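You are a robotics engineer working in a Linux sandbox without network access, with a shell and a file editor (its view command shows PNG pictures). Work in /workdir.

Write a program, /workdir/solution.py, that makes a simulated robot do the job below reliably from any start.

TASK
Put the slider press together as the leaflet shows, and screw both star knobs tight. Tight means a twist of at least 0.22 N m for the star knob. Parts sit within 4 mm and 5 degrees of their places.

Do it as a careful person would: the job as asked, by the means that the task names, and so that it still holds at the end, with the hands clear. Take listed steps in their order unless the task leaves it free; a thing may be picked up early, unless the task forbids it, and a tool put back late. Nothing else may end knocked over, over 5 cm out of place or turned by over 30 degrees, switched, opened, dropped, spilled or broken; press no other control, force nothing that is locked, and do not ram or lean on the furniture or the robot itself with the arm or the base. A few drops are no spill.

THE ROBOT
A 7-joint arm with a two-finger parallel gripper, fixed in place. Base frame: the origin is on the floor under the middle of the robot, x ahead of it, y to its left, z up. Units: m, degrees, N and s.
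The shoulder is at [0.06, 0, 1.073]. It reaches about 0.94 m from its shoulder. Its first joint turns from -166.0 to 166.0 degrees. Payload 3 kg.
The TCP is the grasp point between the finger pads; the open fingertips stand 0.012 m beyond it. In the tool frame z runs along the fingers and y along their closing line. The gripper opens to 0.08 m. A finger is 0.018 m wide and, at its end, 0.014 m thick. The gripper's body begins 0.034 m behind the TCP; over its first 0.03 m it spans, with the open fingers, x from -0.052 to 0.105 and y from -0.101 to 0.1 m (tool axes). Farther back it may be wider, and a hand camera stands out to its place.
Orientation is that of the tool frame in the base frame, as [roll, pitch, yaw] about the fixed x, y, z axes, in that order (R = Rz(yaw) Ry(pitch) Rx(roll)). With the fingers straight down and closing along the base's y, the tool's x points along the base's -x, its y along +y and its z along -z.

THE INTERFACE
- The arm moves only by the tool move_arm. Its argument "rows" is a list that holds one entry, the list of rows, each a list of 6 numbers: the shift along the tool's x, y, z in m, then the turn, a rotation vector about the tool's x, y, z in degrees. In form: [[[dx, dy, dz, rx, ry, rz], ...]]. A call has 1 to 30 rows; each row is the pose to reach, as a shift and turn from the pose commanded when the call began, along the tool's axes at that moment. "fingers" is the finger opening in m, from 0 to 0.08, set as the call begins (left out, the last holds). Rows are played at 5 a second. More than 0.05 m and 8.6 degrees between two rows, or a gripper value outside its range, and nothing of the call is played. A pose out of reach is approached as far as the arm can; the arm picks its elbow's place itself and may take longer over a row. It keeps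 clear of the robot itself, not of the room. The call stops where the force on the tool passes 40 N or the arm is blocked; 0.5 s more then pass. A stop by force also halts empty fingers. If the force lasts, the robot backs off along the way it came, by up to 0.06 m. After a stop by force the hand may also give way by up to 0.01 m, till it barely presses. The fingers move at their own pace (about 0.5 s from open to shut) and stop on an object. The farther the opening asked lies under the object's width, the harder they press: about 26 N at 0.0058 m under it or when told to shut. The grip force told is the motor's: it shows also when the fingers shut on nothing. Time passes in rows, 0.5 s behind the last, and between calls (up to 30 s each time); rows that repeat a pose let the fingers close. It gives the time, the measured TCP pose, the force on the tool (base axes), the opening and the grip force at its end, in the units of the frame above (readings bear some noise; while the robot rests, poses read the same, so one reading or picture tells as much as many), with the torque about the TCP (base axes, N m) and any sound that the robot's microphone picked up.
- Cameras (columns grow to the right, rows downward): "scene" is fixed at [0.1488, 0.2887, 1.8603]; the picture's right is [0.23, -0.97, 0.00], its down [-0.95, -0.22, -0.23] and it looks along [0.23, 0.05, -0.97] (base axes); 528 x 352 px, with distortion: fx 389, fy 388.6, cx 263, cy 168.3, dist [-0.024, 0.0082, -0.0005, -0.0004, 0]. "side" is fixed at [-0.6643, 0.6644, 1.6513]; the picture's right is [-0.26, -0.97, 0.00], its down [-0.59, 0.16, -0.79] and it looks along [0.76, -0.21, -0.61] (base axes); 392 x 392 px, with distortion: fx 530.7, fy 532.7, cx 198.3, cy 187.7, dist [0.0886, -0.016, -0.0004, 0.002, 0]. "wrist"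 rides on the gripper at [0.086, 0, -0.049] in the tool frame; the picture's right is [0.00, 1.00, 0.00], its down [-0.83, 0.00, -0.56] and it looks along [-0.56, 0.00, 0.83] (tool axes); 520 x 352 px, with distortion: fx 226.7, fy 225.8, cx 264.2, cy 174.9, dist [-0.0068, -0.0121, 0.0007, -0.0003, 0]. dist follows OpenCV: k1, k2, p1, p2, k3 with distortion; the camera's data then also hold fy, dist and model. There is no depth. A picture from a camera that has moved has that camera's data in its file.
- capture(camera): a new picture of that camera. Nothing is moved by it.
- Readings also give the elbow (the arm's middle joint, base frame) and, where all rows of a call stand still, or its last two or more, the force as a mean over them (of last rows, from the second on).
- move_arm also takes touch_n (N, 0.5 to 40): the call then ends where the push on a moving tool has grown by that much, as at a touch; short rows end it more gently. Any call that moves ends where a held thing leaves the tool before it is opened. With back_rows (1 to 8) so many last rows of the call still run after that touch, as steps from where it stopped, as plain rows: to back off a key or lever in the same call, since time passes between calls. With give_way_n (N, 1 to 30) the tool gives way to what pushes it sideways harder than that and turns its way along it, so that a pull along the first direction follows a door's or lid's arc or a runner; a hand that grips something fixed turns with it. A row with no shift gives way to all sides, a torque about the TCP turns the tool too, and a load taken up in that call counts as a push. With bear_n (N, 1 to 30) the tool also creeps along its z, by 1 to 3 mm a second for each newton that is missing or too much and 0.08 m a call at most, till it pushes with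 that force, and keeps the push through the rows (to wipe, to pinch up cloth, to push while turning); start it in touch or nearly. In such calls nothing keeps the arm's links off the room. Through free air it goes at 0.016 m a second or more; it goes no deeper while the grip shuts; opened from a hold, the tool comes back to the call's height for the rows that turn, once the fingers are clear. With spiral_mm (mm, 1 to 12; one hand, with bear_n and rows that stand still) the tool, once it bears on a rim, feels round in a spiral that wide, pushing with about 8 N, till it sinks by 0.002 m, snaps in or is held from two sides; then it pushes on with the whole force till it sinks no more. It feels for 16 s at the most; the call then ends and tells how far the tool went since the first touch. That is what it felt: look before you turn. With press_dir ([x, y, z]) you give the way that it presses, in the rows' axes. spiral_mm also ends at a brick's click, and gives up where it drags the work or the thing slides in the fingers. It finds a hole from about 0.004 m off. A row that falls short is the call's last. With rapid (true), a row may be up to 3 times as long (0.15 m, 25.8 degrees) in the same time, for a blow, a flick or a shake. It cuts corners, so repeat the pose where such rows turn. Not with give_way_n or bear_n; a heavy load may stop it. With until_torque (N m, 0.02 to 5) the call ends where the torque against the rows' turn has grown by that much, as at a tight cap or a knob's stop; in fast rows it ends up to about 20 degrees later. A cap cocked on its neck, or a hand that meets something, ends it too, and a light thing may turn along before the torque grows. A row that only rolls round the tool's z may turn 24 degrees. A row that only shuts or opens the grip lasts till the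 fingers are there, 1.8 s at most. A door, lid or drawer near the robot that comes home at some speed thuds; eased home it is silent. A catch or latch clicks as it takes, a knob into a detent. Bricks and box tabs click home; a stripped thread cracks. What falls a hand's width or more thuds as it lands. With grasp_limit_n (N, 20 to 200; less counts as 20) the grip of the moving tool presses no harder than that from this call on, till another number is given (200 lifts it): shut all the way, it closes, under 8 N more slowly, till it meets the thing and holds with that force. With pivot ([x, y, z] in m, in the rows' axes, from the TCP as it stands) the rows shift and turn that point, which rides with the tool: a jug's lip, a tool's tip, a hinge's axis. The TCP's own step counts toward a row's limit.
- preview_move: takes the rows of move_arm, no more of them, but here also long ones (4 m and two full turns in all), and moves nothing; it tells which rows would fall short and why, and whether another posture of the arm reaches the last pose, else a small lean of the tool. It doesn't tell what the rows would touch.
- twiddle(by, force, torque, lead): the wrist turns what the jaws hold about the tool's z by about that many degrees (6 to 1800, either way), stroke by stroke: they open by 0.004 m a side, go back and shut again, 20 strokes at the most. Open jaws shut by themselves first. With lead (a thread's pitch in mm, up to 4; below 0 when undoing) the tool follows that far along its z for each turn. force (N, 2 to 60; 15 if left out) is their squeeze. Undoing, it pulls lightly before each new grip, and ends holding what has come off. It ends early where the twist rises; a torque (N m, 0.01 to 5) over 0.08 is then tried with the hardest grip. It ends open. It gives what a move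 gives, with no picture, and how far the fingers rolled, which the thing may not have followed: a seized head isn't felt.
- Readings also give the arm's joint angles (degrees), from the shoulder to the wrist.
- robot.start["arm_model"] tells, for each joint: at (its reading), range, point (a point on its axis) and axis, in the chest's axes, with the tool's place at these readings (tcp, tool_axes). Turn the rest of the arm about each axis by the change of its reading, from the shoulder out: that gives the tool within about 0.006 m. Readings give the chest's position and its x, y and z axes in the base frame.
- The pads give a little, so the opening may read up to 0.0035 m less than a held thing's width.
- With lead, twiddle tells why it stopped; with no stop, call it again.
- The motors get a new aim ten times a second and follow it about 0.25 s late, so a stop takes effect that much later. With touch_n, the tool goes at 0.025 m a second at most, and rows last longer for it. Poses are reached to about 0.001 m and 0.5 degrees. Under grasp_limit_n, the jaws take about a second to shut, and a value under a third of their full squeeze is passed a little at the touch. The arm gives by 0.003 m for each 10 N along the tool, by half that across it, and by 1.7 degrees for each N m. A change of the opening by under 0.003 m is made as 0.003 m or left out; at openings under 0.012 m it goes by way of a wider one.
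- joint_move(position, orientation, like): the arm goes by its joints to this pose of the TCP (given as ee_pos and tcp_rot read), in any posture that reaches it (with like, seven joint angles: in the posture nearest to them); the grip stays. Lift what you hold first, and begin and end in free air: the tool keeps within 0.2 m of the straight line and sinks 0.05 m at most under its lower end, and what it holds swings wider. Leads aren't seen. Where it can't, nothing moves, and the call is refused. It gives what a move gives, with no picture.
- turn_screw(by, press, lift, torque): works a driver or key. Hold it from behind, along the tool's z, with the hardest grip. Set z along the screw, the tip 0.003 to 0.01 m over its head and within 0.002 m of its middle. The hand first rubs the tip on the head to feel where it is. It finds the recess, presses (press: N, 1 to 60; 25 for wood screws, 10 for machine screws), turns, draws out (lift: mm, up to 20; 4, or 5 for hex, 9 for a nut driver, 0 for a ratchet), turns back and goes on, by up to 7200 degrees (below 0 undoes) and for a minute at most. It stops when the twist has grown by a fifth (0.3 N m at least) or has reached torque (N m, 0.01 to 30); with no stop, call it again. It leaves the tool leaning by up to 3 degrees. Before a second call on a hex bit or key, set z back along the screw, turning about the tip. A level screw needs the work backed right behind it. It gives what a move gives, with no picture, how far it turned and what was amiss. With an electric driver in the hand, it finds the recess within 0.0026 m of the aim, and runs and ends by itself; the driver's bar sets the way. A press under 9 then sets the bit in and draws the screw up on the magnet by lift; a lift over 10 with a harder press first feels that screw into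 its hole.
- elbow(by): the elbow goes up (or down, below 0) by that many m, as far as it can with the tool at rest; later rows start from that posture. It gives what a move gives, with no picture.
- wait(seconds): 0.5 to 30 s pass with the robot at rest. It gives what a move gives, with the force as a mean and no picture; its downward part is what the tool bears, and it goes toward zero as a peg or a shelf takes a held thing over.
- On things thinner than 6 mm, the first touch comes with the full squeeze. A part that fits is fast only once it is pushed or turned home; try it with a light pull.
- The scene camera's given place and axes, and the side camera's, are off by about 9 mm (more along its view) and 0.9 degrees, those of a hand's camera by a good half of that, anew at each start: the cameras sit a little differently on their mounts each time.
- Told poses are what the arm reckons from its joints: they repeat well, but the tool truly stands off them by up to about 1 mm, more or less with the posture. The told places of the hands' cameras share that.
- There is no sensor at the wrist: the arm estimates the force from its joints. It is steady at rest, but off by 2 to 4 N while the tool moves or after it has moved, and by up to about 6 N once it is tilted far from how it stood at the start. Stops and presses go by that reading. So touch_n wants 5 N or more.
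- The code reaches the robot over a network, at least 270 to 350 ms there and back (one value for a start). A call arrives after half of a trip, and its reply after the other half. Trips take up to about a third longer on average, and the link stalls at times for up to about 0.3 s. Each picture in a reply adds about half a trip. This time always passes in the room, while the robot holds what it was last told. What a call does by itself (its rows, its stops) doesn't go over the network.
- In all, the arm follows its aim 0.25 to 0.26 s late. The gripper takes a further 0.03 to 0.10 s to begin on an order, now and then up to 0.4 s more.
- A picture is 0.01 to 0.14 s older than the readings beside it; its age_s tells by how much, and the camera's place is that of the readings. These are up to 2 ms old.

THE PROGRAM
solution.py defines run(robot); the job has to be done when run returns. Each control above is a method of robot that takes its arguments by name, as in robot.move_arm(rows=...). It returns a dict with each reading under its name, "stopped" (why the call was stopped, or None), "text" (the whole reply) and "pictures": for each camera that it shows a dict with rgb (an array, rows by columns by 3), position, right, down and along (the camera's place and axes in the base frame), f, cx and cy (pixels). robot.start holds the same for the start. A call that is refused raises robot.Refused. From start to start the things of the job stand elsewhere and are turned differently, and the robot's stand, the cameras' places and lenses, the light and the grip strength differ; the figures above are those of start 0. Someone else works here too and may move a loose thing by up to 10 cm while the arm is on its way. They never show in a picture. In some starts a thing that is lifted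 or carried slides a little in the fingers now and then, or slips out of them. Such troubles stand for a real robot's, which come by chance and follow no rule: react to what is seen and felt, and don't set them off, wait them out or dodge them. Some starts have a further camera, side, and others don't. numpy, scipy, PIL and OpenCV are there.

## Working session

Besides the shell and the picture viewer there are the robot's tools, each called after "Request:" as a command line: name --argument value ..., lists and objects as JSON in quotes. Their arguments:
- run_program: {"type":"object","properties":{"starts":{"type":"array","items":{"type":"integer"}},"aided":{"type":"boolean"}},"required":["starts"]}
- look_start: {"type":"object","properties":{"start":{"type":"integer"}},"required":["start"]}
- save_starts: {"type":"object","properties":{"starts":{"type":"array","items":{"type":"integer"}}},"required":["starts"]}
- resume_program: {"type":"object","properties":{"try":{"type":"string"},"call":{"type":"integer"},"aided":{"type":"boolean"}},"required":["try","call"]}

Start 0 reads:
time: 0.0
ee_pos: [0.4005, -0.0351, 1.0221]
tcp_rot: [180.0, 0.0, 180.0]
contact_force: [0.0, 0.0, 0.0]
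ft_torque: [0.0, 0.0, 0.0]
grip_width: 0.0801
gripper_force: 0.0
joint angles: [-5.1, -34.0, -0.8, 158.8, -0.5, 55.1, -5.5]
elbow: [-0.048, 0.008, 1.3811]
chest position: [0.0002, 0.0001, 1.073]
chest axes: [[1.0, 0.0, 0.0], [0.0, 1.0, 0.0], [0.0, 0.0, 1.0]]
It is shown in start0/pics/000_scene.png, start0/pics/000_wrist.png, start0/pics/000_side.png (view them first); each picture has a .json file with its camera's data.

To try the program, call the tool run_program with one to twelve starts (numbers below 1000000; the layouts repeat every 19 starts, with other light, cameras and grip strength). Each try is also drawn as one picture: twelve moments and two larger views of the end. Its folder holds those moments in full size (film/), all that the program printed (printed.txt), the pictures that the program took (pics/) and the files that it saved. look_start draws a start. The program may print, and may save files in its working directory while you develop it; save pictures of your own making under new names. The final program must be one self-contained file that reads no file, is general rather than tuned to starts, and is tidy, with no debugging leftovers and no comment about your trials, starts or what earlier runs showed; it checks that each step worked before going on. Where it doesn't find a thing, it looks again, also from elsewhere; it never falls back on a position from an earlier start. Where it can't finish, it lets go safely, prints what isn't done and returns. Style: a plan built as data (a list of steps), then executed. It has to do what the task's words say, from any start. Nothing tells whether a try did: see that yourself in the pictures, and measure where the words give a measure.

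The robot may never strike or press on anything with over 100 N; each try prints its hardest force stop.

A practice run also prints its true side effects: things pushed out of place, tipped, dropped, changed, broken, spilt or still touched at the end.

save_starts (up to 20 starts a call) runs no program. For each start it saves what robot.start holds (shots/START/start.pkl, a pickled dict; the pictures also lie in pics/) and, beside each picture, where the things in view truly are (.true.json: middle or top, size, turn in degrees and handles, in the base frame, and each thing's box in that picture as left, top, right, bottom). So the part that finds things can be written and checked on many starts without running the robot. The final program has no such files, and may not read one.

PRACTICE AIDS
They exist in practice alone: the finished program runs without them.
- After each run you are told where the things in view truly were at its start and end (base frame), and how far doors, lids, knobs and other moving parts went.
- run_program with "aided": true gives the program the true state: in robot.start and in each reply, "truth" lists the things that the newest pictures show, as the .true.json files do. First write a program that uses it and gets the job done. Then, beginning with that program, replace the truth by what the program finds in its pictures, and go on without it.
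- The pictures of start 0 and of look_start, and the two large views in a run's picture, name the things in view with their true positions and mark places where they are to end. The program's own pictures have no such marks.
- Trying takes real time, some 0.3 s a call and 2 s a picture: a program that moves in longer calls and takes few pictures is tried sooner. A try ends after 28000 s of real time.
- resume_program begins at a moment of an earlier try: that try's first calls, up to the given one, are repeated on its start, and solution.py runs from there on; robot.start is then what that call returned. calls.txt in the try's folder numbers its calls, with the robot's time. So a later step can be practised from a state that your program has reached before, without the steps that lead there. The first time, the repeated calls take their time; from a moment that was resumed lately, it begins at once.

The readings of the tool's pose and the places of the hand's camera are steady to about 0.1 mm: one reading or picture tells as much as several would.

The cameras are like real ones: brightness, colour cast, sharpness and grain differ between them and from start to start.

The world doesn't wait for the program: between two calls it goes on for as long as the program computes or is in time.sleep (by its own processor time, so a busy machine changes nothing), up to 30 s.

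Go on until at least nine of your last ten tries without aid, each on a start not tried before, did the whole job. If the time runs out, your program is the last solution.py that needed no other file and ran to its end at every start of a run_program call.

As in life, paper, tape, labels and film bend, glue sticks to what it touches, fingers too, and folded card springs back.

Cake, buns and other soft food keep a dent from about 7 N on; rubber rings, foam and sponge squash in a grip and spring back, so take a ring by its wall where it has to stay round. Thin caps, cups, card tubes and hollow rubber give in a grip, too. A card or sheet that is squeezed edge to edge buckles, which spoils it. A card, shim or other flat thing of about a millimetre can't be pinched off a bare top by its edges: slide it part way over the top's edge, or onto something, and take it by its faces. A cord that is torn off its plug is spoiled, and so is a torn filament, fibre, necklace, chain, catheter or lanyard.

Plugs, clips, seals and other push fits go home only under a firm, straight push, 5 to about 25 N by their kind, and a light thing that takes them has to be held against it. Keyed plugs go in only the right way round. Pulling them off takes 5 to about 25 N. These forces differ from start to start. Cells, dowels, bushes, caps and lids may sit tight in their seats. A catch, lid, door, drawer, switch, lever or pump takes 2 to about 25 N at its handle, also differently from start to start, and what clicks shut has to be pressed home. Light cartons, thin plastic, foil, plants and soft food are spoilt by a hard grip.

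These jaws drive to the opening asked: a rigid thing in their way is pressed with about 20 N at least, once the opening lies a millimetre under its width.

```bash
cd /workdir; ls -laR . | head -50; for f in start0/pics/*.json; do echo $f; cat $f; echo; done; nproc; free -g; python3 -c "import cv2, scipy, numpy; print(cv2.__version__, scipy.__version__, numpy.__version__)"; pip list 2>/dev/null
```

```text
.:
total 16
drwxr-xr-x  4 agent agent 4096 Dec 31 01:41 .
drwxr-xr-x 22 root  root  4096 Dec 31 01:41 ..
drwxr-xr-x  2 agent agent 4096 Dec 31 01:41 pics
drwxr-xr-x  3 agent agent 4096 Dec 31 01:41 start0

./pics:
total 8
drwxr-xr-x 2 agent agent 4096 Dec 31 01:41 .
drwxr-xr-x 4 agent agent 4096 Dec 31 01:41 ..

./start0:
total 12
drwxr-xr-x 3 agent agent 4096 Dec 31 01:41 .
drwxr-xr-x 4 agent agent 4096 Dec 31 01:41 ..
drwxr-xr-x 2 agent agent 4096 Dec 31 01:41 pics

./start0/pics:
total 784
drwxr-xr-x 2 agent agent   4096 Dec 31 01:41 .
drwxr-xr-x 3 agent agent   4096 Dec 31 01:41 ..
-rw-r--r-- 1 agent agent    275 Jan  1  1970 000_scene.json
-rw-r--r-- 1 agent agent 264373 Jan  1  1970 000_scene.png
-rw-r--r-- 1 agent agent    275 Jan  1  1970 000_side.json
-rw-r--r-- 1 agent agent 246863 Jan  1  1970 000_side.png
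-rw-r--r-- 1 agent agent    277 Jan  1  1970 000_wrist.json
-rw-r--r-- 1 agent agent 265630 Jan  1  1970 000_wrist.png
start0/pics/000_scene.json
{"position": [0.1488, 0.2887, 1.8603], "right": [0.2281, -0.9736, 0.0], "down": [-0.9464, -0.2217, -0.235], "along": [0.2288, 0.0536, -0.972], "f": 389.0, "cx": 263.0, "cy": 168.3, "fy": 388.6, "dist": [-0.024, 0.0082, -0.0005, -0.0004, 0], "model": "radial", "age_s": 0.066}
start0/pics/000_side.json
{"position": [-0.6643, 0.6644, 1.6513], "right": [-0.261, -0.9653, 0.0], "down": [-0.591, 0.1598, -0.7907], "along": [0.7633, -0.2064, -0.6122], "f": 530.7, "cx": 198.3, "cy": 187.7, "fy": 532.7, "dist": [0.0886, -0.016, -0.0004, 0.002, 0], "model": "radial", "age_s": 0.042}
start0/pics/000_wrist.json
{"position": [0.3136, -0.0341, 1.0717], "right": [0.0001, 1.0, -0.0003], "down": [0.8267, 0.0001, 0.5627], "along": [0.5627, -0.0004, -0.8267], "f": 226.7, "cx": 264.2, "cy": 174.9, "fy": 225.8, "dist": [-0.0068, -0.0121, 0.0007, -0.0003, 0], "model": "radial", "age_s": 0.028}
2
               total        used        free      shared  buff/cache   available
Mem:               3           0           3           0           0           3
Swap:              0           0           0
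4.12.0 1.16.1 2.3.5
```

View /workdir/start0/pics/000_scene.png

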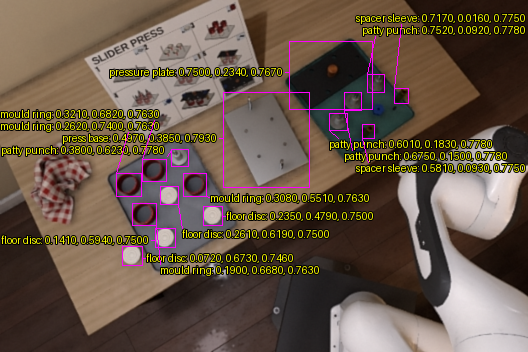

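View /workdir/start0/pics/000_wrist.png

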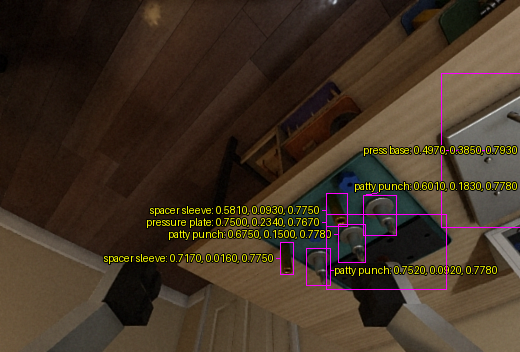

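View /workdir/start0/pics/000_side.png

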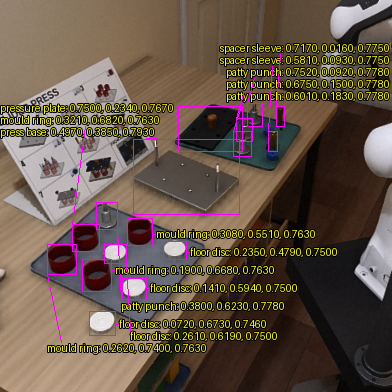

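Request:
save_starts --starts '[0,1,2,3,4,5,6,7,8,9,10,11,12,13,14,15,16,17,18]'

```text
shots/0: start.pkl, pics/000_scene.true.json, pics/000_wrist.true.json, pics/000_side.true.json
shots/1: start.pkl, pics/000_scene.true.json, pics/000_wrist.true.json, pics/000_side.true.json
shots/2: start.pkl, pics/000_scene.true.json, pics/000_wrist.true.json, pics/000_side.true.json
shots/3: start.pkl, pics/000_scene.true.json, pics/000_wrist.true.json, pics/000_side.true.json
shots/4: start.pkl, pics/000_scene.true.json, pics/000_wrist.true.json, pics/000_side.true.json
shots/5: start.pkl, pics/000_scene.true.json, pics/000_wrist.true.json, pics/000_side.true.json
shots/6: start.pkl, pics/000_scene.true.json, pics/000_wrist.true.json, pics/000_side.true.json
shots/7: start.pkl, pics/000_scene.true.json, pics/000_wrist.true.json, pics/000_side.true.json
shots/8: start.pkl, pics/000_scene.true.json, pics/000_wrist.true.json, pics/000_side.true.json
shots/9: start.pkl, pics/000_scene.true.json, pics/000_wrist.true.json, pics/000_side.true.json
shots/10: start.pkl, pics/000_scene.true.json, pics/000_wrist.true.json, pics/000_side.true.json
shots/11: start.pkl, pics/000_scene.true.json, pics/000_wrist.true.json, pics/000_side.true.json
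shots/12: start.pkl, pics/000_scene.true.json, pics/000_wrist.true.json, pics/000_side.true.json
shots/13: start.pkl, pics/000_scene.true.json, pics/000_wrist.true.json, pics/000_side.true.json
shots/14: start.pkl, pics/000_scene.true.json, pics/000_wrist.true.json, pics/000_side.true.json
shots/15: start.pkl, pics/000_scene.true.json, pics/000_wrist.true.json, pics/000_side.true.json
shots/16: start.pkl, pics/000_scene.true.json, pics/000_wrist.true.json, pics/000_side.true.json
shots/17: start.pkl, pics/000_scene.true.json, pics/000_wrist.true.json, pics/000_side.true.json
shots/18: start.pkl, pics/000_scene.true.json, pics/000_wrist.true.json, pics/000_side.true.json
```

```bash
cd /workdir; ls shots/0 shots/0/pics; cat shots/0/pics/000_scene.true.json; echo; python3 -c "
import pickle
d=pickle.load(open('shots/0/start.pkl','rb'))
for k,v in d.items():
    if k=='pictures':
        for c,p in v.items(): print(c,{a:(b if a!='rgb' else b.shape) for a,b in p.items()})
    else: print(k,':',v)
"
python3 -c "
import cv2,numpy as np
ims=[cv2.imread(f'shots/{i}/pics/000_scene.png') for i in range(19)]
print([i.shape for i in ims])
"
```

```text
shots/0:
pics
start.pkl

shots/0/pics:
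000_scene.json
000_scene.png
000_scene.true.json
000_side.json
000_side.png
000_side.true.json
000_wrist.json
000_wrist.png
000_wrist.true.json
{"time_s": 0.0, "things": [{"name": "press base", "centre": [0.497, 0.385, 0.793], "size": [0.25, 0.17, 0.107], "yaw": -140.0, "tilt": 0, "foot_top_z": [0.74, 0.847], "box": [223, 92, 309, 187]}, {"name": "floor disc", "centre": [0.072, 0.673, 0.746], "size": [0.052, 0.052, 0.012], "yaw": 72.0, "tilt": 0, "foot_top_z": [0.74, 0.752], "box": [122, 246, 142, 265]}, {"name": "mould ring", "centre": [0.19, 0.668, 0.763], "size": [0.06, 0.06, 0.038], "yaw": -45.0, "tilt": 0, "foot_top_z": [0.744, 0.782], "box": [132, 203, 156, 225]}, {"name": "patty punch", "centre": [0.38, 0.623, 0.778], "size": [0.052, 0.052, 0.069], "yaw": -45.0, "tilt": 0, "foot_top_z": [0.744, 0.813], "box": [171, 149, 188, 166]}, {"name": "floor disc", "centre": [0.235, 0.479, 0.75], "size": [0.052, 0.052, 0.012], "yaw": -45.0, "tilt": 0, "foot_top_z": [0.744, 0.756], "box": [203, 206, 222, 225]}, {"name": "mould ring", "centre": [0.308, 0.551, 0.763], "size": [0.06, 0.06, 0.038], "yaw": -45.0, "tilt": 0, "foot_top_z": [0.744, 0.782], "box": [183, 173, 206, 196]}, {"name": "patty punch", "centre": [0.601, 0.183, 0.778], "size": [0.052, 0.052, 0.069], "yaw": -117.0, "tilt": 0, "foot_top_z": [0.744, 0.813], "box": [329, 113, 347, 130]}, {"name": "floor disc", "centre": [0.261, 0.619, 0.75], "size": [0.052, 0.052, 0.012], "yaw": 19.0, "tilt": 0, "foot_top_z": [0.744, 0.756], "box": [160, 186, 178, 204]}, {"name": "mould ring", "centre": [0.262, 0.74, 0.763], "size": [0.06, 0.06, 0.038], "yaw": -45.0, "tilt": 0, "foot_top_z": [0.744, 0.782], "box": [116, 173, 141, 196]}, {"name": "patty punch", "centre": [0.675, 0.15, 0.778], "size": [0.052, 0.052, 0.069], "yaw": -42.0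, "tilt": 0, "foot_top_z": [0.744, 0.813], "box": [344, 92, 361, 110]}, {"name": "floor disc", "centre": [0.141, 0.594, 0.75], "size": [0.052, 0.052, 0.012], "yaw": 69.0, "tilt": 0, "foot_top_z": [0.744, 0.756], "box": [155, 228, 175, 247]}, {"name": "mould ring", "centre": [0.321, 0.682, 0.763], "size": [0.06, 0.06, 0.038], "yaw": -45.0, "tilt": 0, "foot_top_z": [0.744, 0.782], "box": [142, 159, 166, 181]}, {"name": "patty punch", "centre": [0.752, 0.092, 0.778], "size": [0.052, 0.052, 0.069], "yaw": -28.0, "tilt": 0, "foot_top_z": [0.744, 0.813], "box": [367, 74, 384, 92]}, {"name": "pressure plate", "centre": [0.75, 0.234, 0.767], "size": [0.238, 0.116, 0.046], "yaw": -42.0, "tilt": 0, "foot_top_z": [0.744, 0.79], "box": [289, 41, 372, 109]}, {"name": "spacer sleeve", "centre": [0.581, 0.093, 0.775], "size": [0.021, 0.021, 0.062], "yaw": -121.0, "tilt": 0, "foot_top_z": [0.744, 0.806], "box": [362, 124, 374, 138]}, {"name": "spacer sleeve", "centre": [0.717, 0.016, 0.775], "size": [0.021, 0.021, 0.062], "yaw": 100.0, "tilt": 0, "foot_top_z": [0.744, 0.806], "box": [394, 88, 408, 103]}]}
stopped : None
text : time: 0.0
ee_pos: [0.4005, -0.0351, 1.0221]
tcp_rot: [180.0, 0.0, 180.0]
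contact_force: [0.0, 0.0, 0.0]
ft_torque: [0.0, 0.0, 0.0]
grip_width: 0.0801
gripper_force: 0.0
joint angles: [-5.1, -34.0, -0.8, 158.8, -0.5, 55.1, -5.5]
elbow: [-0.048, 0.008, 1.3811]
chest position: [0.0002, 0.0001, 1.073]
chest axes: [[1.0, 0.0, 0.0], [0.0, 1.0, 0.0], [0.0, 0.0, 1.0]]
time : 0.0
ee_pos : [0.4005, -0.0351, 1.0221]
tcp_rot : [180.0, 0.0, 180.0]
contact_force : [0.0, 0.0, 0.0]
ft_torque : [0.0, 0.0, 0.0]
grip_width : 0.0801
gripper_force : 0.0
joint angles : [-5.1, -34.0, -0.8, 158.8, -0.5, 55.1, -5.5]
elbow : [-0.048, 0.008, 1.3811]
chest position : [0.0002, 0.0001, 1.073]
chest axes : [[1.0, 0.0, 0.0], [0.0, 1.0, 0.0], [0.0, 0.0, 1.0]]
scene {'position': array([0.1488, 0.2887, 1.8603]), 'right': array([ 0.2281, -0.9736,  0.    ]), 'down': array([-0.9464, -0.2217, -0.235 ]), 'along': array([ 0.2288,  0.0536, -0.972 ]), 'f': 389.0, 'cx': 263.0, 'cy': 168.3, 'fy': 388.6, 'dist': array([-0.024 ,  0.0082, -0.0005, -0.0004,  0.    ]), 'model': 'radial', 'age_s': 0.066, 'rgb': (352, 528, 3)}
wrist {'position': array([ 0.3136, -0.0341,  1.0717]), 'right': array([ 1.e-04,  1.e+00, -3.e-04]), 'down': array([8.267e-01, 1.000e-04, 5.627e-01]), 'along': array([ 5.627e-01, -4.000e-04, -8.267e-01]), 'f': 226.7, 'cx': 264.2, 'cy': 174.9, 'fy': 225.8, 'dist': array([-0.0068, -0.0121,  0.0007, -0.0003,  0.    ]), 'model': 'radial', 'age_s': 0.028, 'rgb': (352, 520, 3)}
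side {'position': array([-0.6643,  0.6644,  1.6513]), 'right': array([-0.261 , -0.9653,  0.    ]), 'down': array([-0.591 ,  0.1598, -0.7907]), 'along': array([ 0.7633, -0.2064, -0.6122]), 'f': 530.7, 'cx': 198.3, 'cy': 187.7, 'fy': 532.7, 'dist': array([ 0.0886, -0.016 , -0.0004,  0.002 ,  0.    ]), 'model': 'radial', 'age_s': 0.042, 'rgb': (392, 392, 3)}
arm_model : {'at': [-5.1, -33.97, -0.78, 158.85, -0.52, 55.08, -5.5], 'range': [[-164.0, 164.0], [-99.0, 99.0], [-164.0, 164.0], [6.0, 174.0], [-164.0, 164.0], [-33.0, 179.0], [-209.0, 119.0]], 'point': [[0.06, 0.0, 0.0], [0.06, 0.0, 0.0], [-0.1159, 0.0157, 0.2621], [-0.0478, 0.0085, 0.3082], [0.3127, -0.0266, 0.1563], [0.3127, -0.0266, 0.1563], [0.4003, -0.035, 0.0493]], 'axis': [[0.0, 0.0, 1.0], [0.0889, 0.996, 0.0], [-0.5566, 0.0497, 0.8293], [0.1002, 0.9949, 0.0076], [0.8167, -0.0778, -0.5718], [0.095, 0.9955, 0.0002], [0.0008, 0.0002, -1.0]], 'slides': [False, False, False, False, False, False, False], 'tcp': [0.4004, -0.035, -0.0507], 'tool_axes': [[-1.0, -0.0008, -0.0008], [-0.0008, 1.0, 0.0002], [0.0008, 0.0002, -1.0]]}
[(352, 528, 3), (352, 528, 3), (352, 528, 3), (352, 528, 3), (352, 528, 3), (352, 528, 3), (352, 528, 3), (352, 528, 3), (352, 528, 3), (352, 528, 3), (352, 528, 3), (352, 528, 3), (352, 528, 3), (352, 528, 3), (352, 528, 3), (352, 528, 3), (352, 528, 3), (352, 528, 3), (352, 528, 3)]
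```

```bash
cd /workdir; mkdir -p v; python3 -c "
import cv2,numpy as np
ims=[cv2.imread(f'shots/{i}/pics/000_scene.png') for i in range(19)]
for i,im in enumerate(ims): cv2.putText(im,str(i),(5,25),0,0.9,(0,255,255),2)
ims.append(ims[0]*0)
cv2.imwrite('v/a.png',np.vstack([np.hstack(ims[r*3:r*3+3]) for r in range(3)]))
cv2.imwrite('v/b.png',np.vstack([np.hstack(ims[9+r*3:9+r*3+3]) for r in range(3)]))
im=cv2.imread('shots/0/pics/000_scene.png')
cv2.imwrite('v/c.png',cv2.resize(im,None,fx=3,fy=3,interpolation=cv2.INTER_CUBIC))
"
```

```text
(no output)
```

View /workdir/v/a.png

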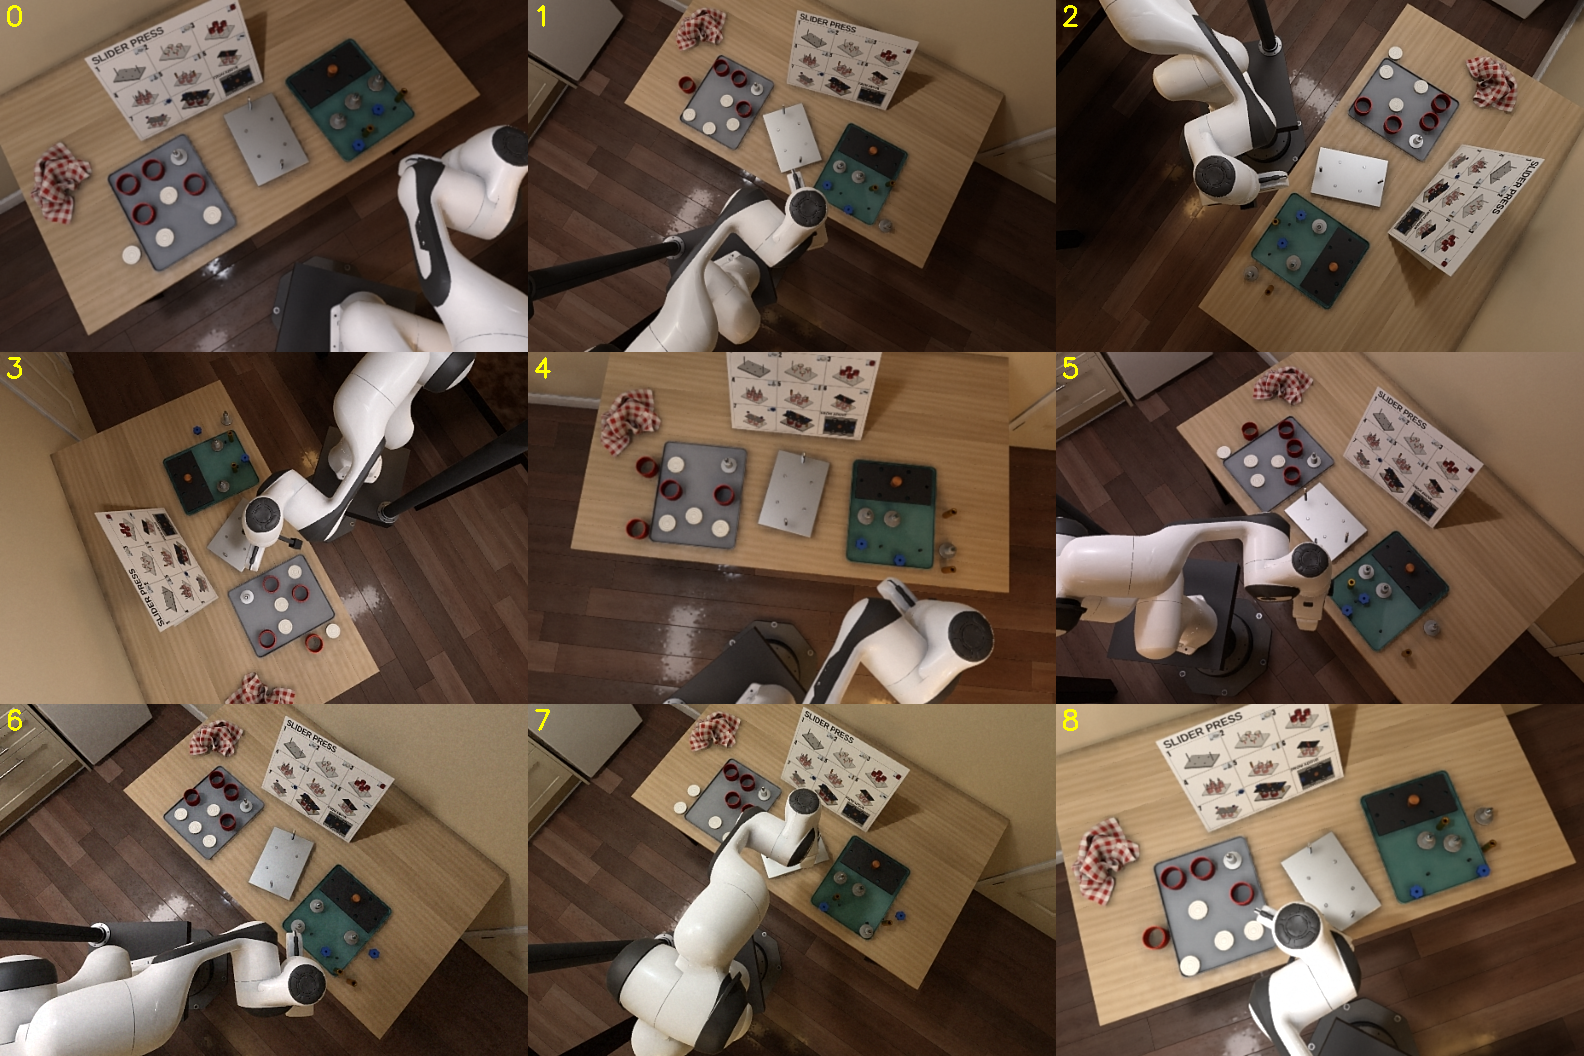

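View /workdir/v/b.png

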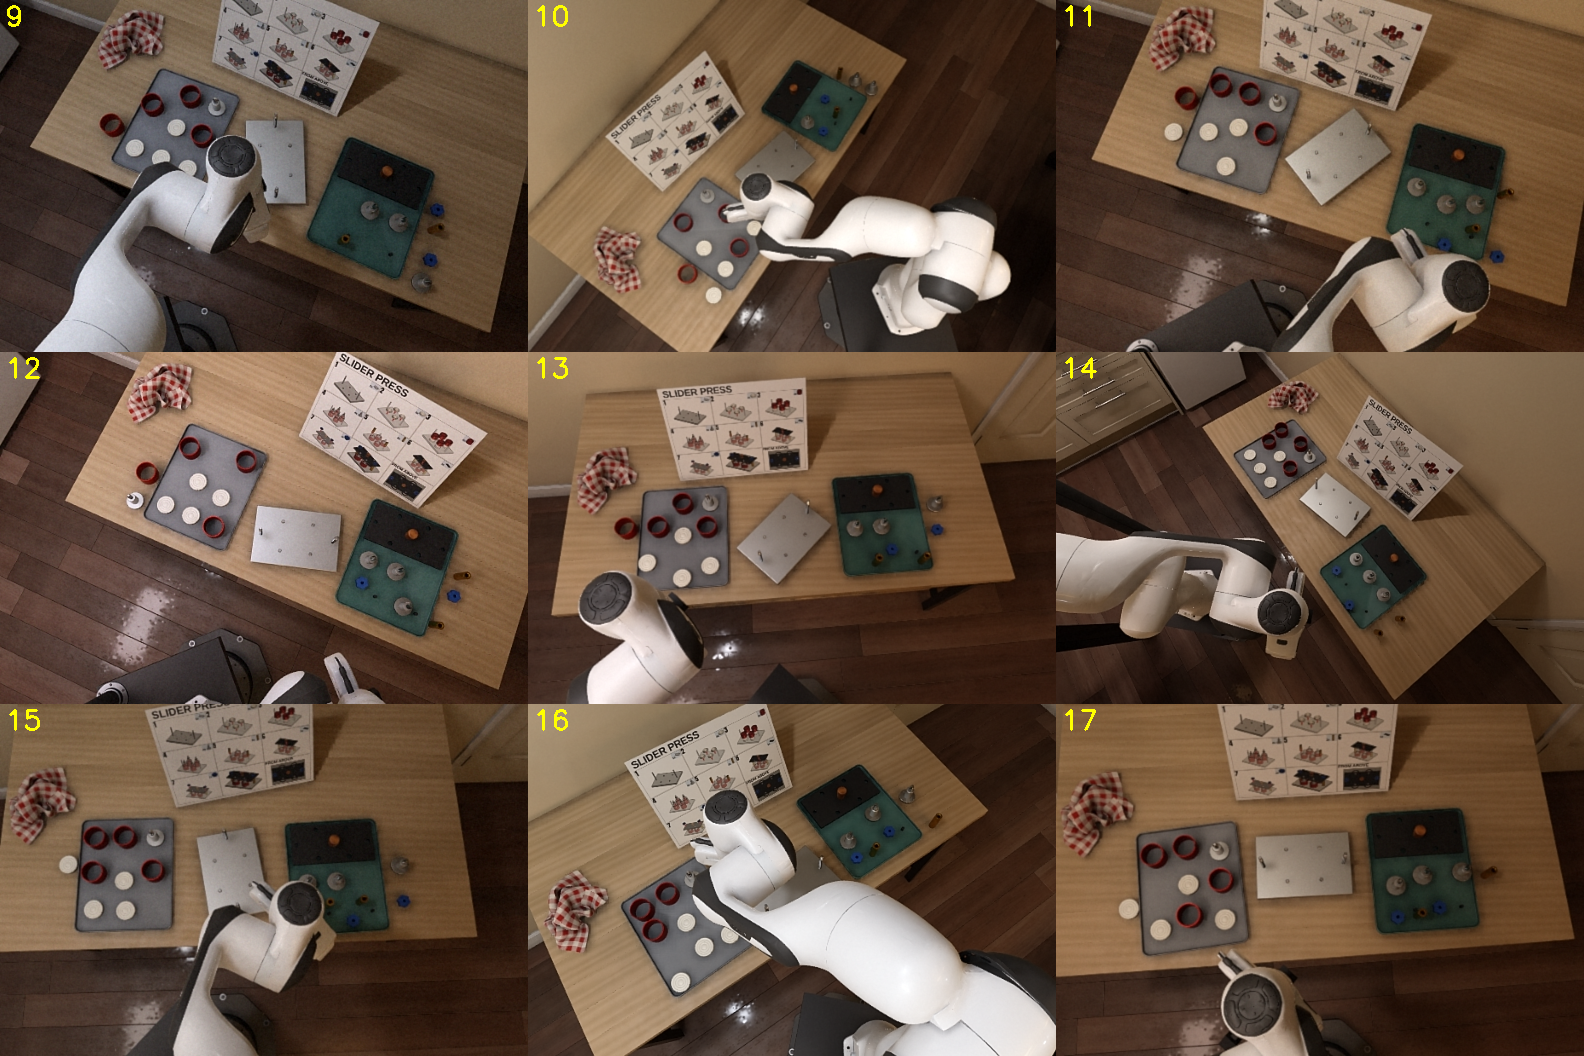

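View /workdir/v/c.png

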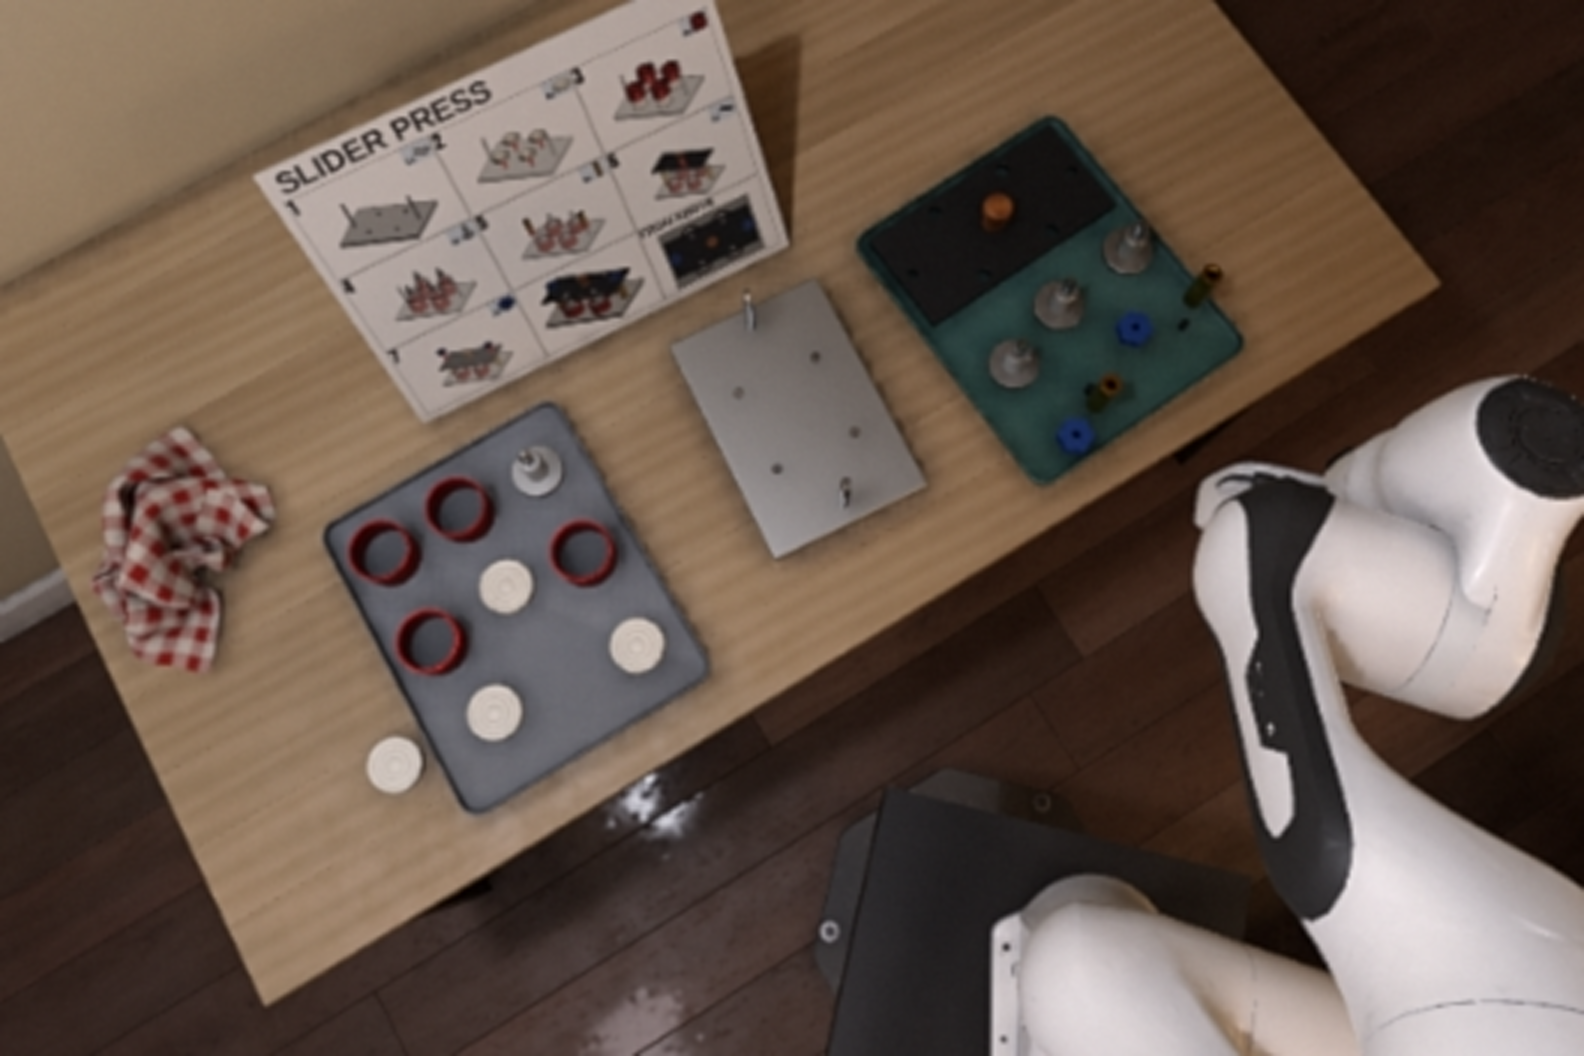

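```bash
cd /workdir; python3 -c "
import json,pickle,numpy as np
for i in range(19):
    d=pickle.load(open(f'shots/{i}/start.pkl','rb'))
    T={}
    for c in ['scene','wrist','side']:
        try:
            for t in json.load(open(f'shots/{i}/pics/000_{c}.true.json'))['things']:
                T[(t['name'],tuple(t['centre']))]=t
        except Exception as e: pass
    print(i,'ee',d['ee_pos'],d['tcp_rot'],'chest',d['chest position'],list(d['pictures']), 'scene',d['pictures']['scene']['position'],d['pictures']['scene']['f'],'wf',d['pictures']['wrist']['f'],d['pictures']['wrist']['rgb'].shape)
    names={}
    for (n,c),t in T.items(): names.setdefault(n,[]).append(t)
    print('   ',{n:len(v) for n,v in names.items()})
    for n in ['press base','pressure plate']:
        for t in names.get(n,[]): print('    ',n,t['centre'],t['size'],t['yaw'],t['foot_top_z'])
    r=[np.hypot(t['centre'][0]-.06,t['centre'][1]) for t in T.values()]
    a=[np.degrees(np.arctan2(t['centre'][1],t['centre'][0]-.06)) for t in T.values()]
    print('    r %.2f %.2f az %.0f %.0f'%(min(r),max(r),min(a),max(a)), 'tilts',set(t['tilt'] for t in T.values()), set((t['name'],tuple(t['size'])) for t in T.values()) if i<2 else '')
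"
```

```text
0 ee [0.4005, -0.0351, 1.0221] [180.0, 0.0, 180.0] chest [0.0002, 0.0001, 1.073] ['scene', 'wrist', 'side'] scene [0.1488 0.2887 1.8603] 389.0 wf 226.7 (352, 520, 3)
    {'press base': 1, 'floor disc': 4, 'mould ring': 4, 'patty punch': 4, 'pressure plate': 1, 'spacer sleeve': 2}
     press base [0.497, 0.385, 0.793] [0.25, 0.17, 0.107] -140.0 [0.74, 0.847]
     pressure plate [0.75, 0.234, 0.767] [0.238, 0.116, 0.046] -42.0 [0.744, 0.79]
    r 0.51 0.77 az 1 89 tilts {0} {('spacer sleeve', (0.021, 0.021, 0.062)), ('patty punch', (0.052, 0.052, 0.069)), ('floor disc', (0.052, 0.052, 0.012)), ('mould ring', (0.06, 0.06, 0.038)), ('press base', (0.25, 0.17, 0.107)), ('pressure plate', (0.238, 0.116, 0.046))}
1 ee [0.3409, 0.1687, 1.0919] [-180.0, 0.0, -179.9] chest [-0.0001, -0.0, 1.073] ['scene', 'wrist', 'side'] scene [0.3163 0.1677 1.956 ] 306.2 wf 226.7 (352, 520, 3)
    {'press base': 1, 'floor disc': 4, 'mould ring': 4, 'patty punch': 4, 'pressure plate': 1, 'spacer sleeve': 2}
     press base [0.391, 0.46, 0.793] [0.25, 0.17, 0.107] 92.0 [0.74, 0.847]
     pressure plate [0.677, 0.316, 0.767] [0.238, 0.116, 0.046] -45.0 [0.744, 0.79]
    r 0.56 0.83 az 3 94 tilts {0} {('spacer sleeve', (0.021, 0.021, 0.062)), ('patty punch', (0.052, 0.052, 0.069)), ('floor disc', (0.052, 0.052, 0.012)), ('mould ring', (0.06, 0.06, 0.038)), ('press base', (0.25, 0.17, 0.107)), ('pressure plate', (0.238, 0.116, 0.046))}
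2 ee [0.4023, 0.0764, 1.0636] [-180.0, 0.0, 179.8] chest [-0.0, 0.0001, 1.0729] ['scene', 'wrist', 'side'] scene [0.5033 0.2404 1.8922] 320.1 wf 226.7 (352, 520, 3)
    {'press base': 1, 'floor disc': 4, 'mould ring': 4, 'patty punch': 4, 'pressure plate': 1, 'spacer sleeve': 2}
     press base [0.389, 0.363, 0.793] [0.25, 0.17, 0.107] -113.0 [0.74, 0.847]
     pressure plate [0.677, 0.245, 0.767] [0.238, 0.116, 0.046] -45.0 [0.744, 0.79]
    r 0.44 0.75 az -4 99 tilts {0} 
3 ee [0.2754, 0.4678, 1.0509] [-180.0, 0.0, 180.0] chest [-0.0001, -0.0002, 1.0729] ['scene', 'wrist', 'side'] scene [0.2404 0.5849 1.8835] 290.9 wf 226.7 (352, 520, 3)
    {'press base': 1, 'floor disc': 4, 'mould ring': 4, 'patty punch': 4, 'pressure plate': 1, 'spacer sleeve': 2}
     press base [0.368, 0.436, 0.793] [0.25, 0.17, 0.107] 73.0 [0.74, 0.847]
     pressure plate [0.644, 0.293, 0.767] [0.238, 0.116, 0.046] -46.0 [0.744, 0.79]
    r 0.46 0.78 az -2 101 tilts {0} 
4 ee [0.4751, 0.0299, 1.0868] [-179.9, 0.1, -179.9] chest [-0.0002, -0.0001, 1.0729] ['scene', 'wrist', 'side'] scene [0.3165 0.2267 1.9093] 379.4 wf 226.7 (352, 520, 3)
    {'press base': 1, 'floor disc': 4, 'mould ring': 4, 'patty punch': 4, 'pressure plate': 1, 'spacer sleeve': 2}
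     press base [0.519, 0.457, 0.793] [0.25, 0.17, 0.107] -144.0 [0.74, 0.847]
     pressure plate [0.783, 0.281, 0.767] [0.238, 0.116, 0.046] -45.0 [0.744, 0.79]
    r 0.56 0.83 az -2 89 tilts {0} 
5 ee [0.4345, 0.0688, 1.0858] [180.0, 0.1, 179.8] chest [-0.0, 0.0002, 1.0731] ['scene', 'wrist', 'side'] scene [ 0.4744 -0.1545  2.1473] 433.3 wf 226.7 (352, 520, 3)
    {'press base': 1, 'floor disc': 4, 'mould ring': 4, 'patty punch': 4, 'pressure plate': 1, 'spacer sleeve': 2}
     press base [0.443, 0.394, 0.793] [0.25, 0.17, 0.107] -43.0 [0.74, 0.847]
     pressure plate [0.734, 0.244, 0.767] [0.238, 0.116, 0.046] -46.0 [0.744, 0.79]
    r 0.52 0.77 az -2 92 tilts {0} 
6 ee [0.5227, 0.0523, 1.007] [-180.0, 0.0, -179.9] chest [0.0002, 0.0001, 1.0731] ['scene', 'wrist', 'side'] scene [0.4567 0.126  1.8529] 297.4 wf 226.7 (352, 520, 3)
    {'press base': 1, 'floor disc': 4, 'mould ring': 4, 'patty punch': 4, 'pressure plate': 1, 'spacer sleeve': 2}
     press base [0.52, 0.43, 0.793] [0.25, 0.17, 0.107] -115.0 [0.74, 0.847]
     pressure plate [0.783, 0.281, 0.767] [0.238, 0.116, 0.046] -45.0 [0.744, 0.79]
    r 0.54 0.81 az -1 84 tilts {0} 
7 ee [0.3895, 0.4021, 0.9847] [180.0, 0.0, -180.0] chest [0.0, 0.0, 1.0732] ['scene', 'wrist', 'side'] scene [0.3033 0.1324 1.8703] 293.8 wf 226.7 (352, 520, 3)
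    {'press base': 1, 'floor disc': 4, 'mould ring': 4, 'patty punch': 4, 'pressure plate': 1, 'spacer sleeve': 2}
     press base [0.378, 0.441, 0.793] [0.25, 0.17, 0.107] 7.0 [0.74, 0.847]
     pressure plate [0.677, 0.316, 0.767] [0.238, 0.116, 0.046] -45.0 [0.744, 0.79]
    r 0.49 0.82 az 8 98 tilts {0} 
8 ee [0.3097, 0.3646, 0.9882] [180.0, 0.0, 180.0] chest [0.0001, -0.0001, 1.0729] ['scene', 'wrist', 'side'] scene [0.2937 0.2973 1.8823] 425.8 wf 226.7 (352, 520, 3)
    {'press base': 1, 'floor disc': 4, 'mould ring': 4, 'patty punch': 4, 'pressure plate': 1, 'spacer sleeve': 2}
     press base [0.475, 0.386, 0.793] [0.25, 0.17, 0.107] -121.0 [0.74, 0.847]
     pressure plate [0.783, 0.281, 0.767] [0.238, 0.116, 0.046] -45.0 [0.744, 0.79]
    r 0.56 0.81 az 4 85 tilts {0, 1} 
9 ee [0.4339, 0.3177, 1.0047] [180.0, 0.0, -180.0] chest [0.0001, -0.0001, 1.073] ['scene', 'wrist', 'side'] scene [0.3918 0.1227 1.853 ] 401.8 wf 226.7 (352, 520, 3)
    {'press base': 1, 'floor disc': 4, 'mould ring': 4, 'patty punch': 4, 'pressure plate': 1, 'spacer sleeve': 2}
     press base [0.578, 0.439, 0.793] [0.25, 0.17, 0.107] 67.0 [0.74, 0.847]
     pressure plate [0.845, 0.282, 0.767] [0.238, 0.116, 0.046] -48.0 [0.744, 0.79]
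    r 0.59 0.84 az -1 80 tilts {0} 
10 ee [0.3321, 0.4001, 0.9843] [-179.9, 0.0, -180.0] chest [-0.0001, -0.0001, 1.073] ['scene', 'wrist', 'side'] scene [0.0552 0.3708 2.1669] 416.0 wf 226.7 (352, 520, 3)
    {'press base': 1, 'floor disc': 4, 'mould ring': 4, 'patty punch': 4, 'pressure plate': 1, 'spacer sleeve': 2}
     press base [0.547, 0.332, 0.793] [0.25, 0.17, 0.107] 123.0 [0.74, 0.847]
     pressure plate [0.837, 0.209, 0.767] [0.238, 0.116, 0.046] -43.0 [0.744, 0.79]
    r 0.53 0.81 az -7 82 tilts {0} 
11 ee [0.5094, 0.0467, 1.0094] [-180.0, -0.1, 179.9] chest [-0.0001, -0.0001, 1.073] ['scene', 'wrist', 'side'] scene [0.3432 0.1706 1.8675] 411.0 wf 226.7 (352, 520, 3)
    {'press base': 1, 'floor disc': 4, 'mould ring': 4, 'patty punch': 4, 'pressure plate': 1, 'spacer sleeve': 2}
     press base [0.531, 0.403, 0.793] [0.25, 0.17, 0.107] 10.0 [0.74, 0.847]
     pressure plate [0.818, 0.245, 0.767] [0.238, 0.116, 0.046] -45.0 [0.744, 0.79]
    r 0.55 0.82 az 5 83 tilts {0} 
12 ee [0.4064, 0.0159, 1.0415] [-180.0, 0.0, -180.0] chest [-0.0001, 0.0001, 1.0731] ['scene', 'wrist', 'side'] scene [0.3204 0.2607 1.9107] 401.9 wf 226.7 (352, 520, 3)
    {'press base': 1, 'floor disc': 4, 'mould ring': 4, 'patty punch': 4, 'pressure plate': 1, 'spacer sleeve': 2}
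     press base [0.475, 0.396, 0.793] [0.25, 0.17, 0.107] -28.0 [0.74, 0.847]
     pressure plate [0.783, 0.281, 0.767] [0.238, 0.116, 0.046] -45.0 [0.744, 0.79]
    r 0.55 0.81 az 2 89 tilts {0} 
13 ee [0.071, 0.4056, 1.0935] [179.8, 0.0, -179.9] chest [-0.0001, 0.0, 1.0729] ['scene', 'wrist', 'side'] scene [0.1517 0.1727 1.8533] 384.3 wf 226.7 (352, 520, 3)
    {'press base': 1, 'floor disc': 4, 'mould ring': 4, 'patty punch': 4, 'pressure plate': 1, 'spacer sleeve': 2}
     press base [0.448, 0.442, 0.793] [0.25, 0.17, 0.107] 179.0 [0.74, 0.847]
     pressure plate [0.747, 0.316, 0.767] [0.238, 0.116, 0.046] -45.0 [0.744, 0.79]
    r 0.53 0.83 az 8 85 tilts {0} 
14 ee [0.4274, -0.009, 1.0605] [-180.0, 0.0, 180.0] chest [0.0001, 0.0001, 1.0731] ['scene', 'wrist', 'side'] scene [0.486  0.0026 1.8117] 278.8 wf 226.7 (352, 520, 3)
    {'press base': 1, 'floor disc': 4, 'mould ring': 4, 'patty punch': 4, 'pressure plate': 1, 'spacer sleeve': 2}
     press base [0.496, 0.44, 0.793] [0.25, 0.17, 0.107] 148.0 [0.74, 0.847]
     pressure plate [0.747, 0.245, 0.767] [0.238, 0.116, 0.046] -45.0 [0.744, 0.79]
    r 0.52 0.77 az -2 87 tilts {0} 
15 ee [0.4659, 0.135, 0.9894] [180.0, 0.0, 180.0] chest [-0.0001, 0.0001, 1.073] ['scene', 'wrist', 'side'] scene [0.3564 0.1169 1.8905] 409.1 wf 226.7 (352, 520, 3)
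    {'press base': 1, 'floor disc': 4, 'mould ring': 4, 'patty punch': 4, 'pressure plate': 1, 'spacer sleeve': 2}
     press base [0.492, 0.351, 0.793] [0.25, 0.17, 0.107] -126.0 [0.74, 0.847]
     pressure plate [0.754, 0.203, 0.767] [0.238, 0.116, 0.046] -43.0 [0.744, 0.79]
    r 0.52 0.78 az 1 81 tilts {0} 
16 ee [0.3824, 0.3982, 1.0125] [-179.9, -0.1, 180.0] chest [-0.0002, 0.0001, 1.073] ['scene', 'wrist', 'side'] scene [0.1014 0.228  1.8012] 374.5 wf 226.7 (352, 520, 3)
    {'press base': 1, 'floor disc': 4, 'mould ring': 4, 'patty punch': 4, 'pressure plate': 1, 'spacer sleeve': 2}
     press base [0.438, 0.297, 0.793] [0.25, 0.17, 0.107] 144.0 [0.74, 0.847]
     pressure plate [0.783, 0.21, 0.767] [0.238, 0.116, 0.046] -45.0 [0.744, 0.79]
    r 0.48 0.77 az -8 83 tilts {0} 
17 ee [0.2113, 0.3251, 1.0575] [-180.0, 0.0, -180.0] chest [0.0, -0.0001, 1.0729] ['scene', 'wrist', 'side'] scene [0.286  0.2924 1.8579] 433.7 wf 226.7 (352, 520, 3)
    {'press base': 1, 'floor disc': 4, 'mould ring': 4, 'patty punch': 4, 'pressure plate': 1, 'spacer sleeve': 2}
     press base [0.48, 0.496, 0.793] [0.25, 0.17, 0.107] -46.0 [0.74, 0.847]
     pressure plate [0.745, 0.322, 0.767] [0.238, 0.116, 0.046] -45.0 [0.744, 0.79]
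    r 0.55 0.82 az 9 87 tilts {0} 
18 ee [0.4135, -0.0934, 1.0411] [-180.0, 0.0, -180.0] chest [0.0, 0.0, 1.0729] ['scene', 'wrist', 'side'] scene [0.1389 0.0594 1.8423] 436.3 wf 226.7 (352, 520, 3)
    {'press base': 1, 'floor disc': 4, 'mould ring': 4, 'patty punch': 4, 'pressure plate': 1, 'spacer sleeve': 2}
     press base [0.532, 0.354, 0.793] [0.25, 0.17, 0.107] -155.0 [0.74, 0.847]
     pressure plate [0.818, 0.175, 0.767] [0.238, 0.116, 0.046] -45.0 [0.744, 0.79]
    r 0.45 0.87 az -9 84 tilts {0} 
```

Request:
look_start --start 12

```text
time: 0.0
ee_pos: [0.4064, 0.0159, 1.0415]
tcp_rot: [-180.0, 0.0, -180.0]
contact_force: [0.0, 0.0, 0.0]
ft_torque: [0.0, 0.0, 0.0]
grip_width: 0.0801
gripper_force: 0.1
joint angles: [2.6, -34.5, 0.0, 156.2, 0.0, 58.4, 2.6]
elbow: [-0.0511, -0.005, 1.3801]
chest position: [-0.0001, 0.0001, 1.0731]
chest axes: [[1.0, 0.0, 0.0], [0.0, 1.0, 0.0], [0.0, 0.0, 1.0]]
pictures: runs/002_start12/pics/000_scene.png, runs/002_start12/pics/000_wrist.png, runs/002_start12/pics/000_side.png
```

View /workdir/runs/002_start12/pics/000_scene.png

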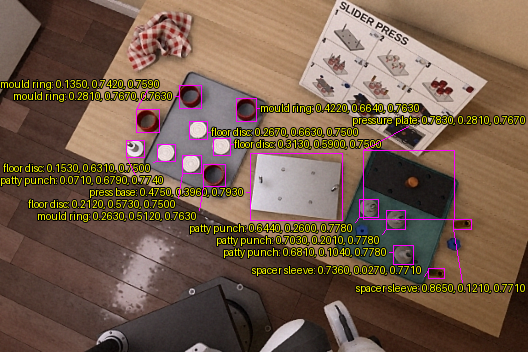

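```bash
cd /workdir; ls runs runs/*; python3 -c "
import cv2,numpy as np
im=cv2.imread('shots/12/pics/000_side.png')
a=cv2.resize(im,None,fx=3,fy=3,interpolation=cv2.INTER_CUBIC)
cv2.imwrite('v/c.png',a)
ims=[cv2.imread(f'shots/{i}/pics/000_wrist.png') for i in [1,3,7,8,9,10,13,16,17]]
cv2.imwrite('v/a.png',np.vstack([np.hstack(ims[r*3:r*3+3]) for r in range(3)]))
"
```

```text
runs:
002_start12

runs/002_start12:
pics
```

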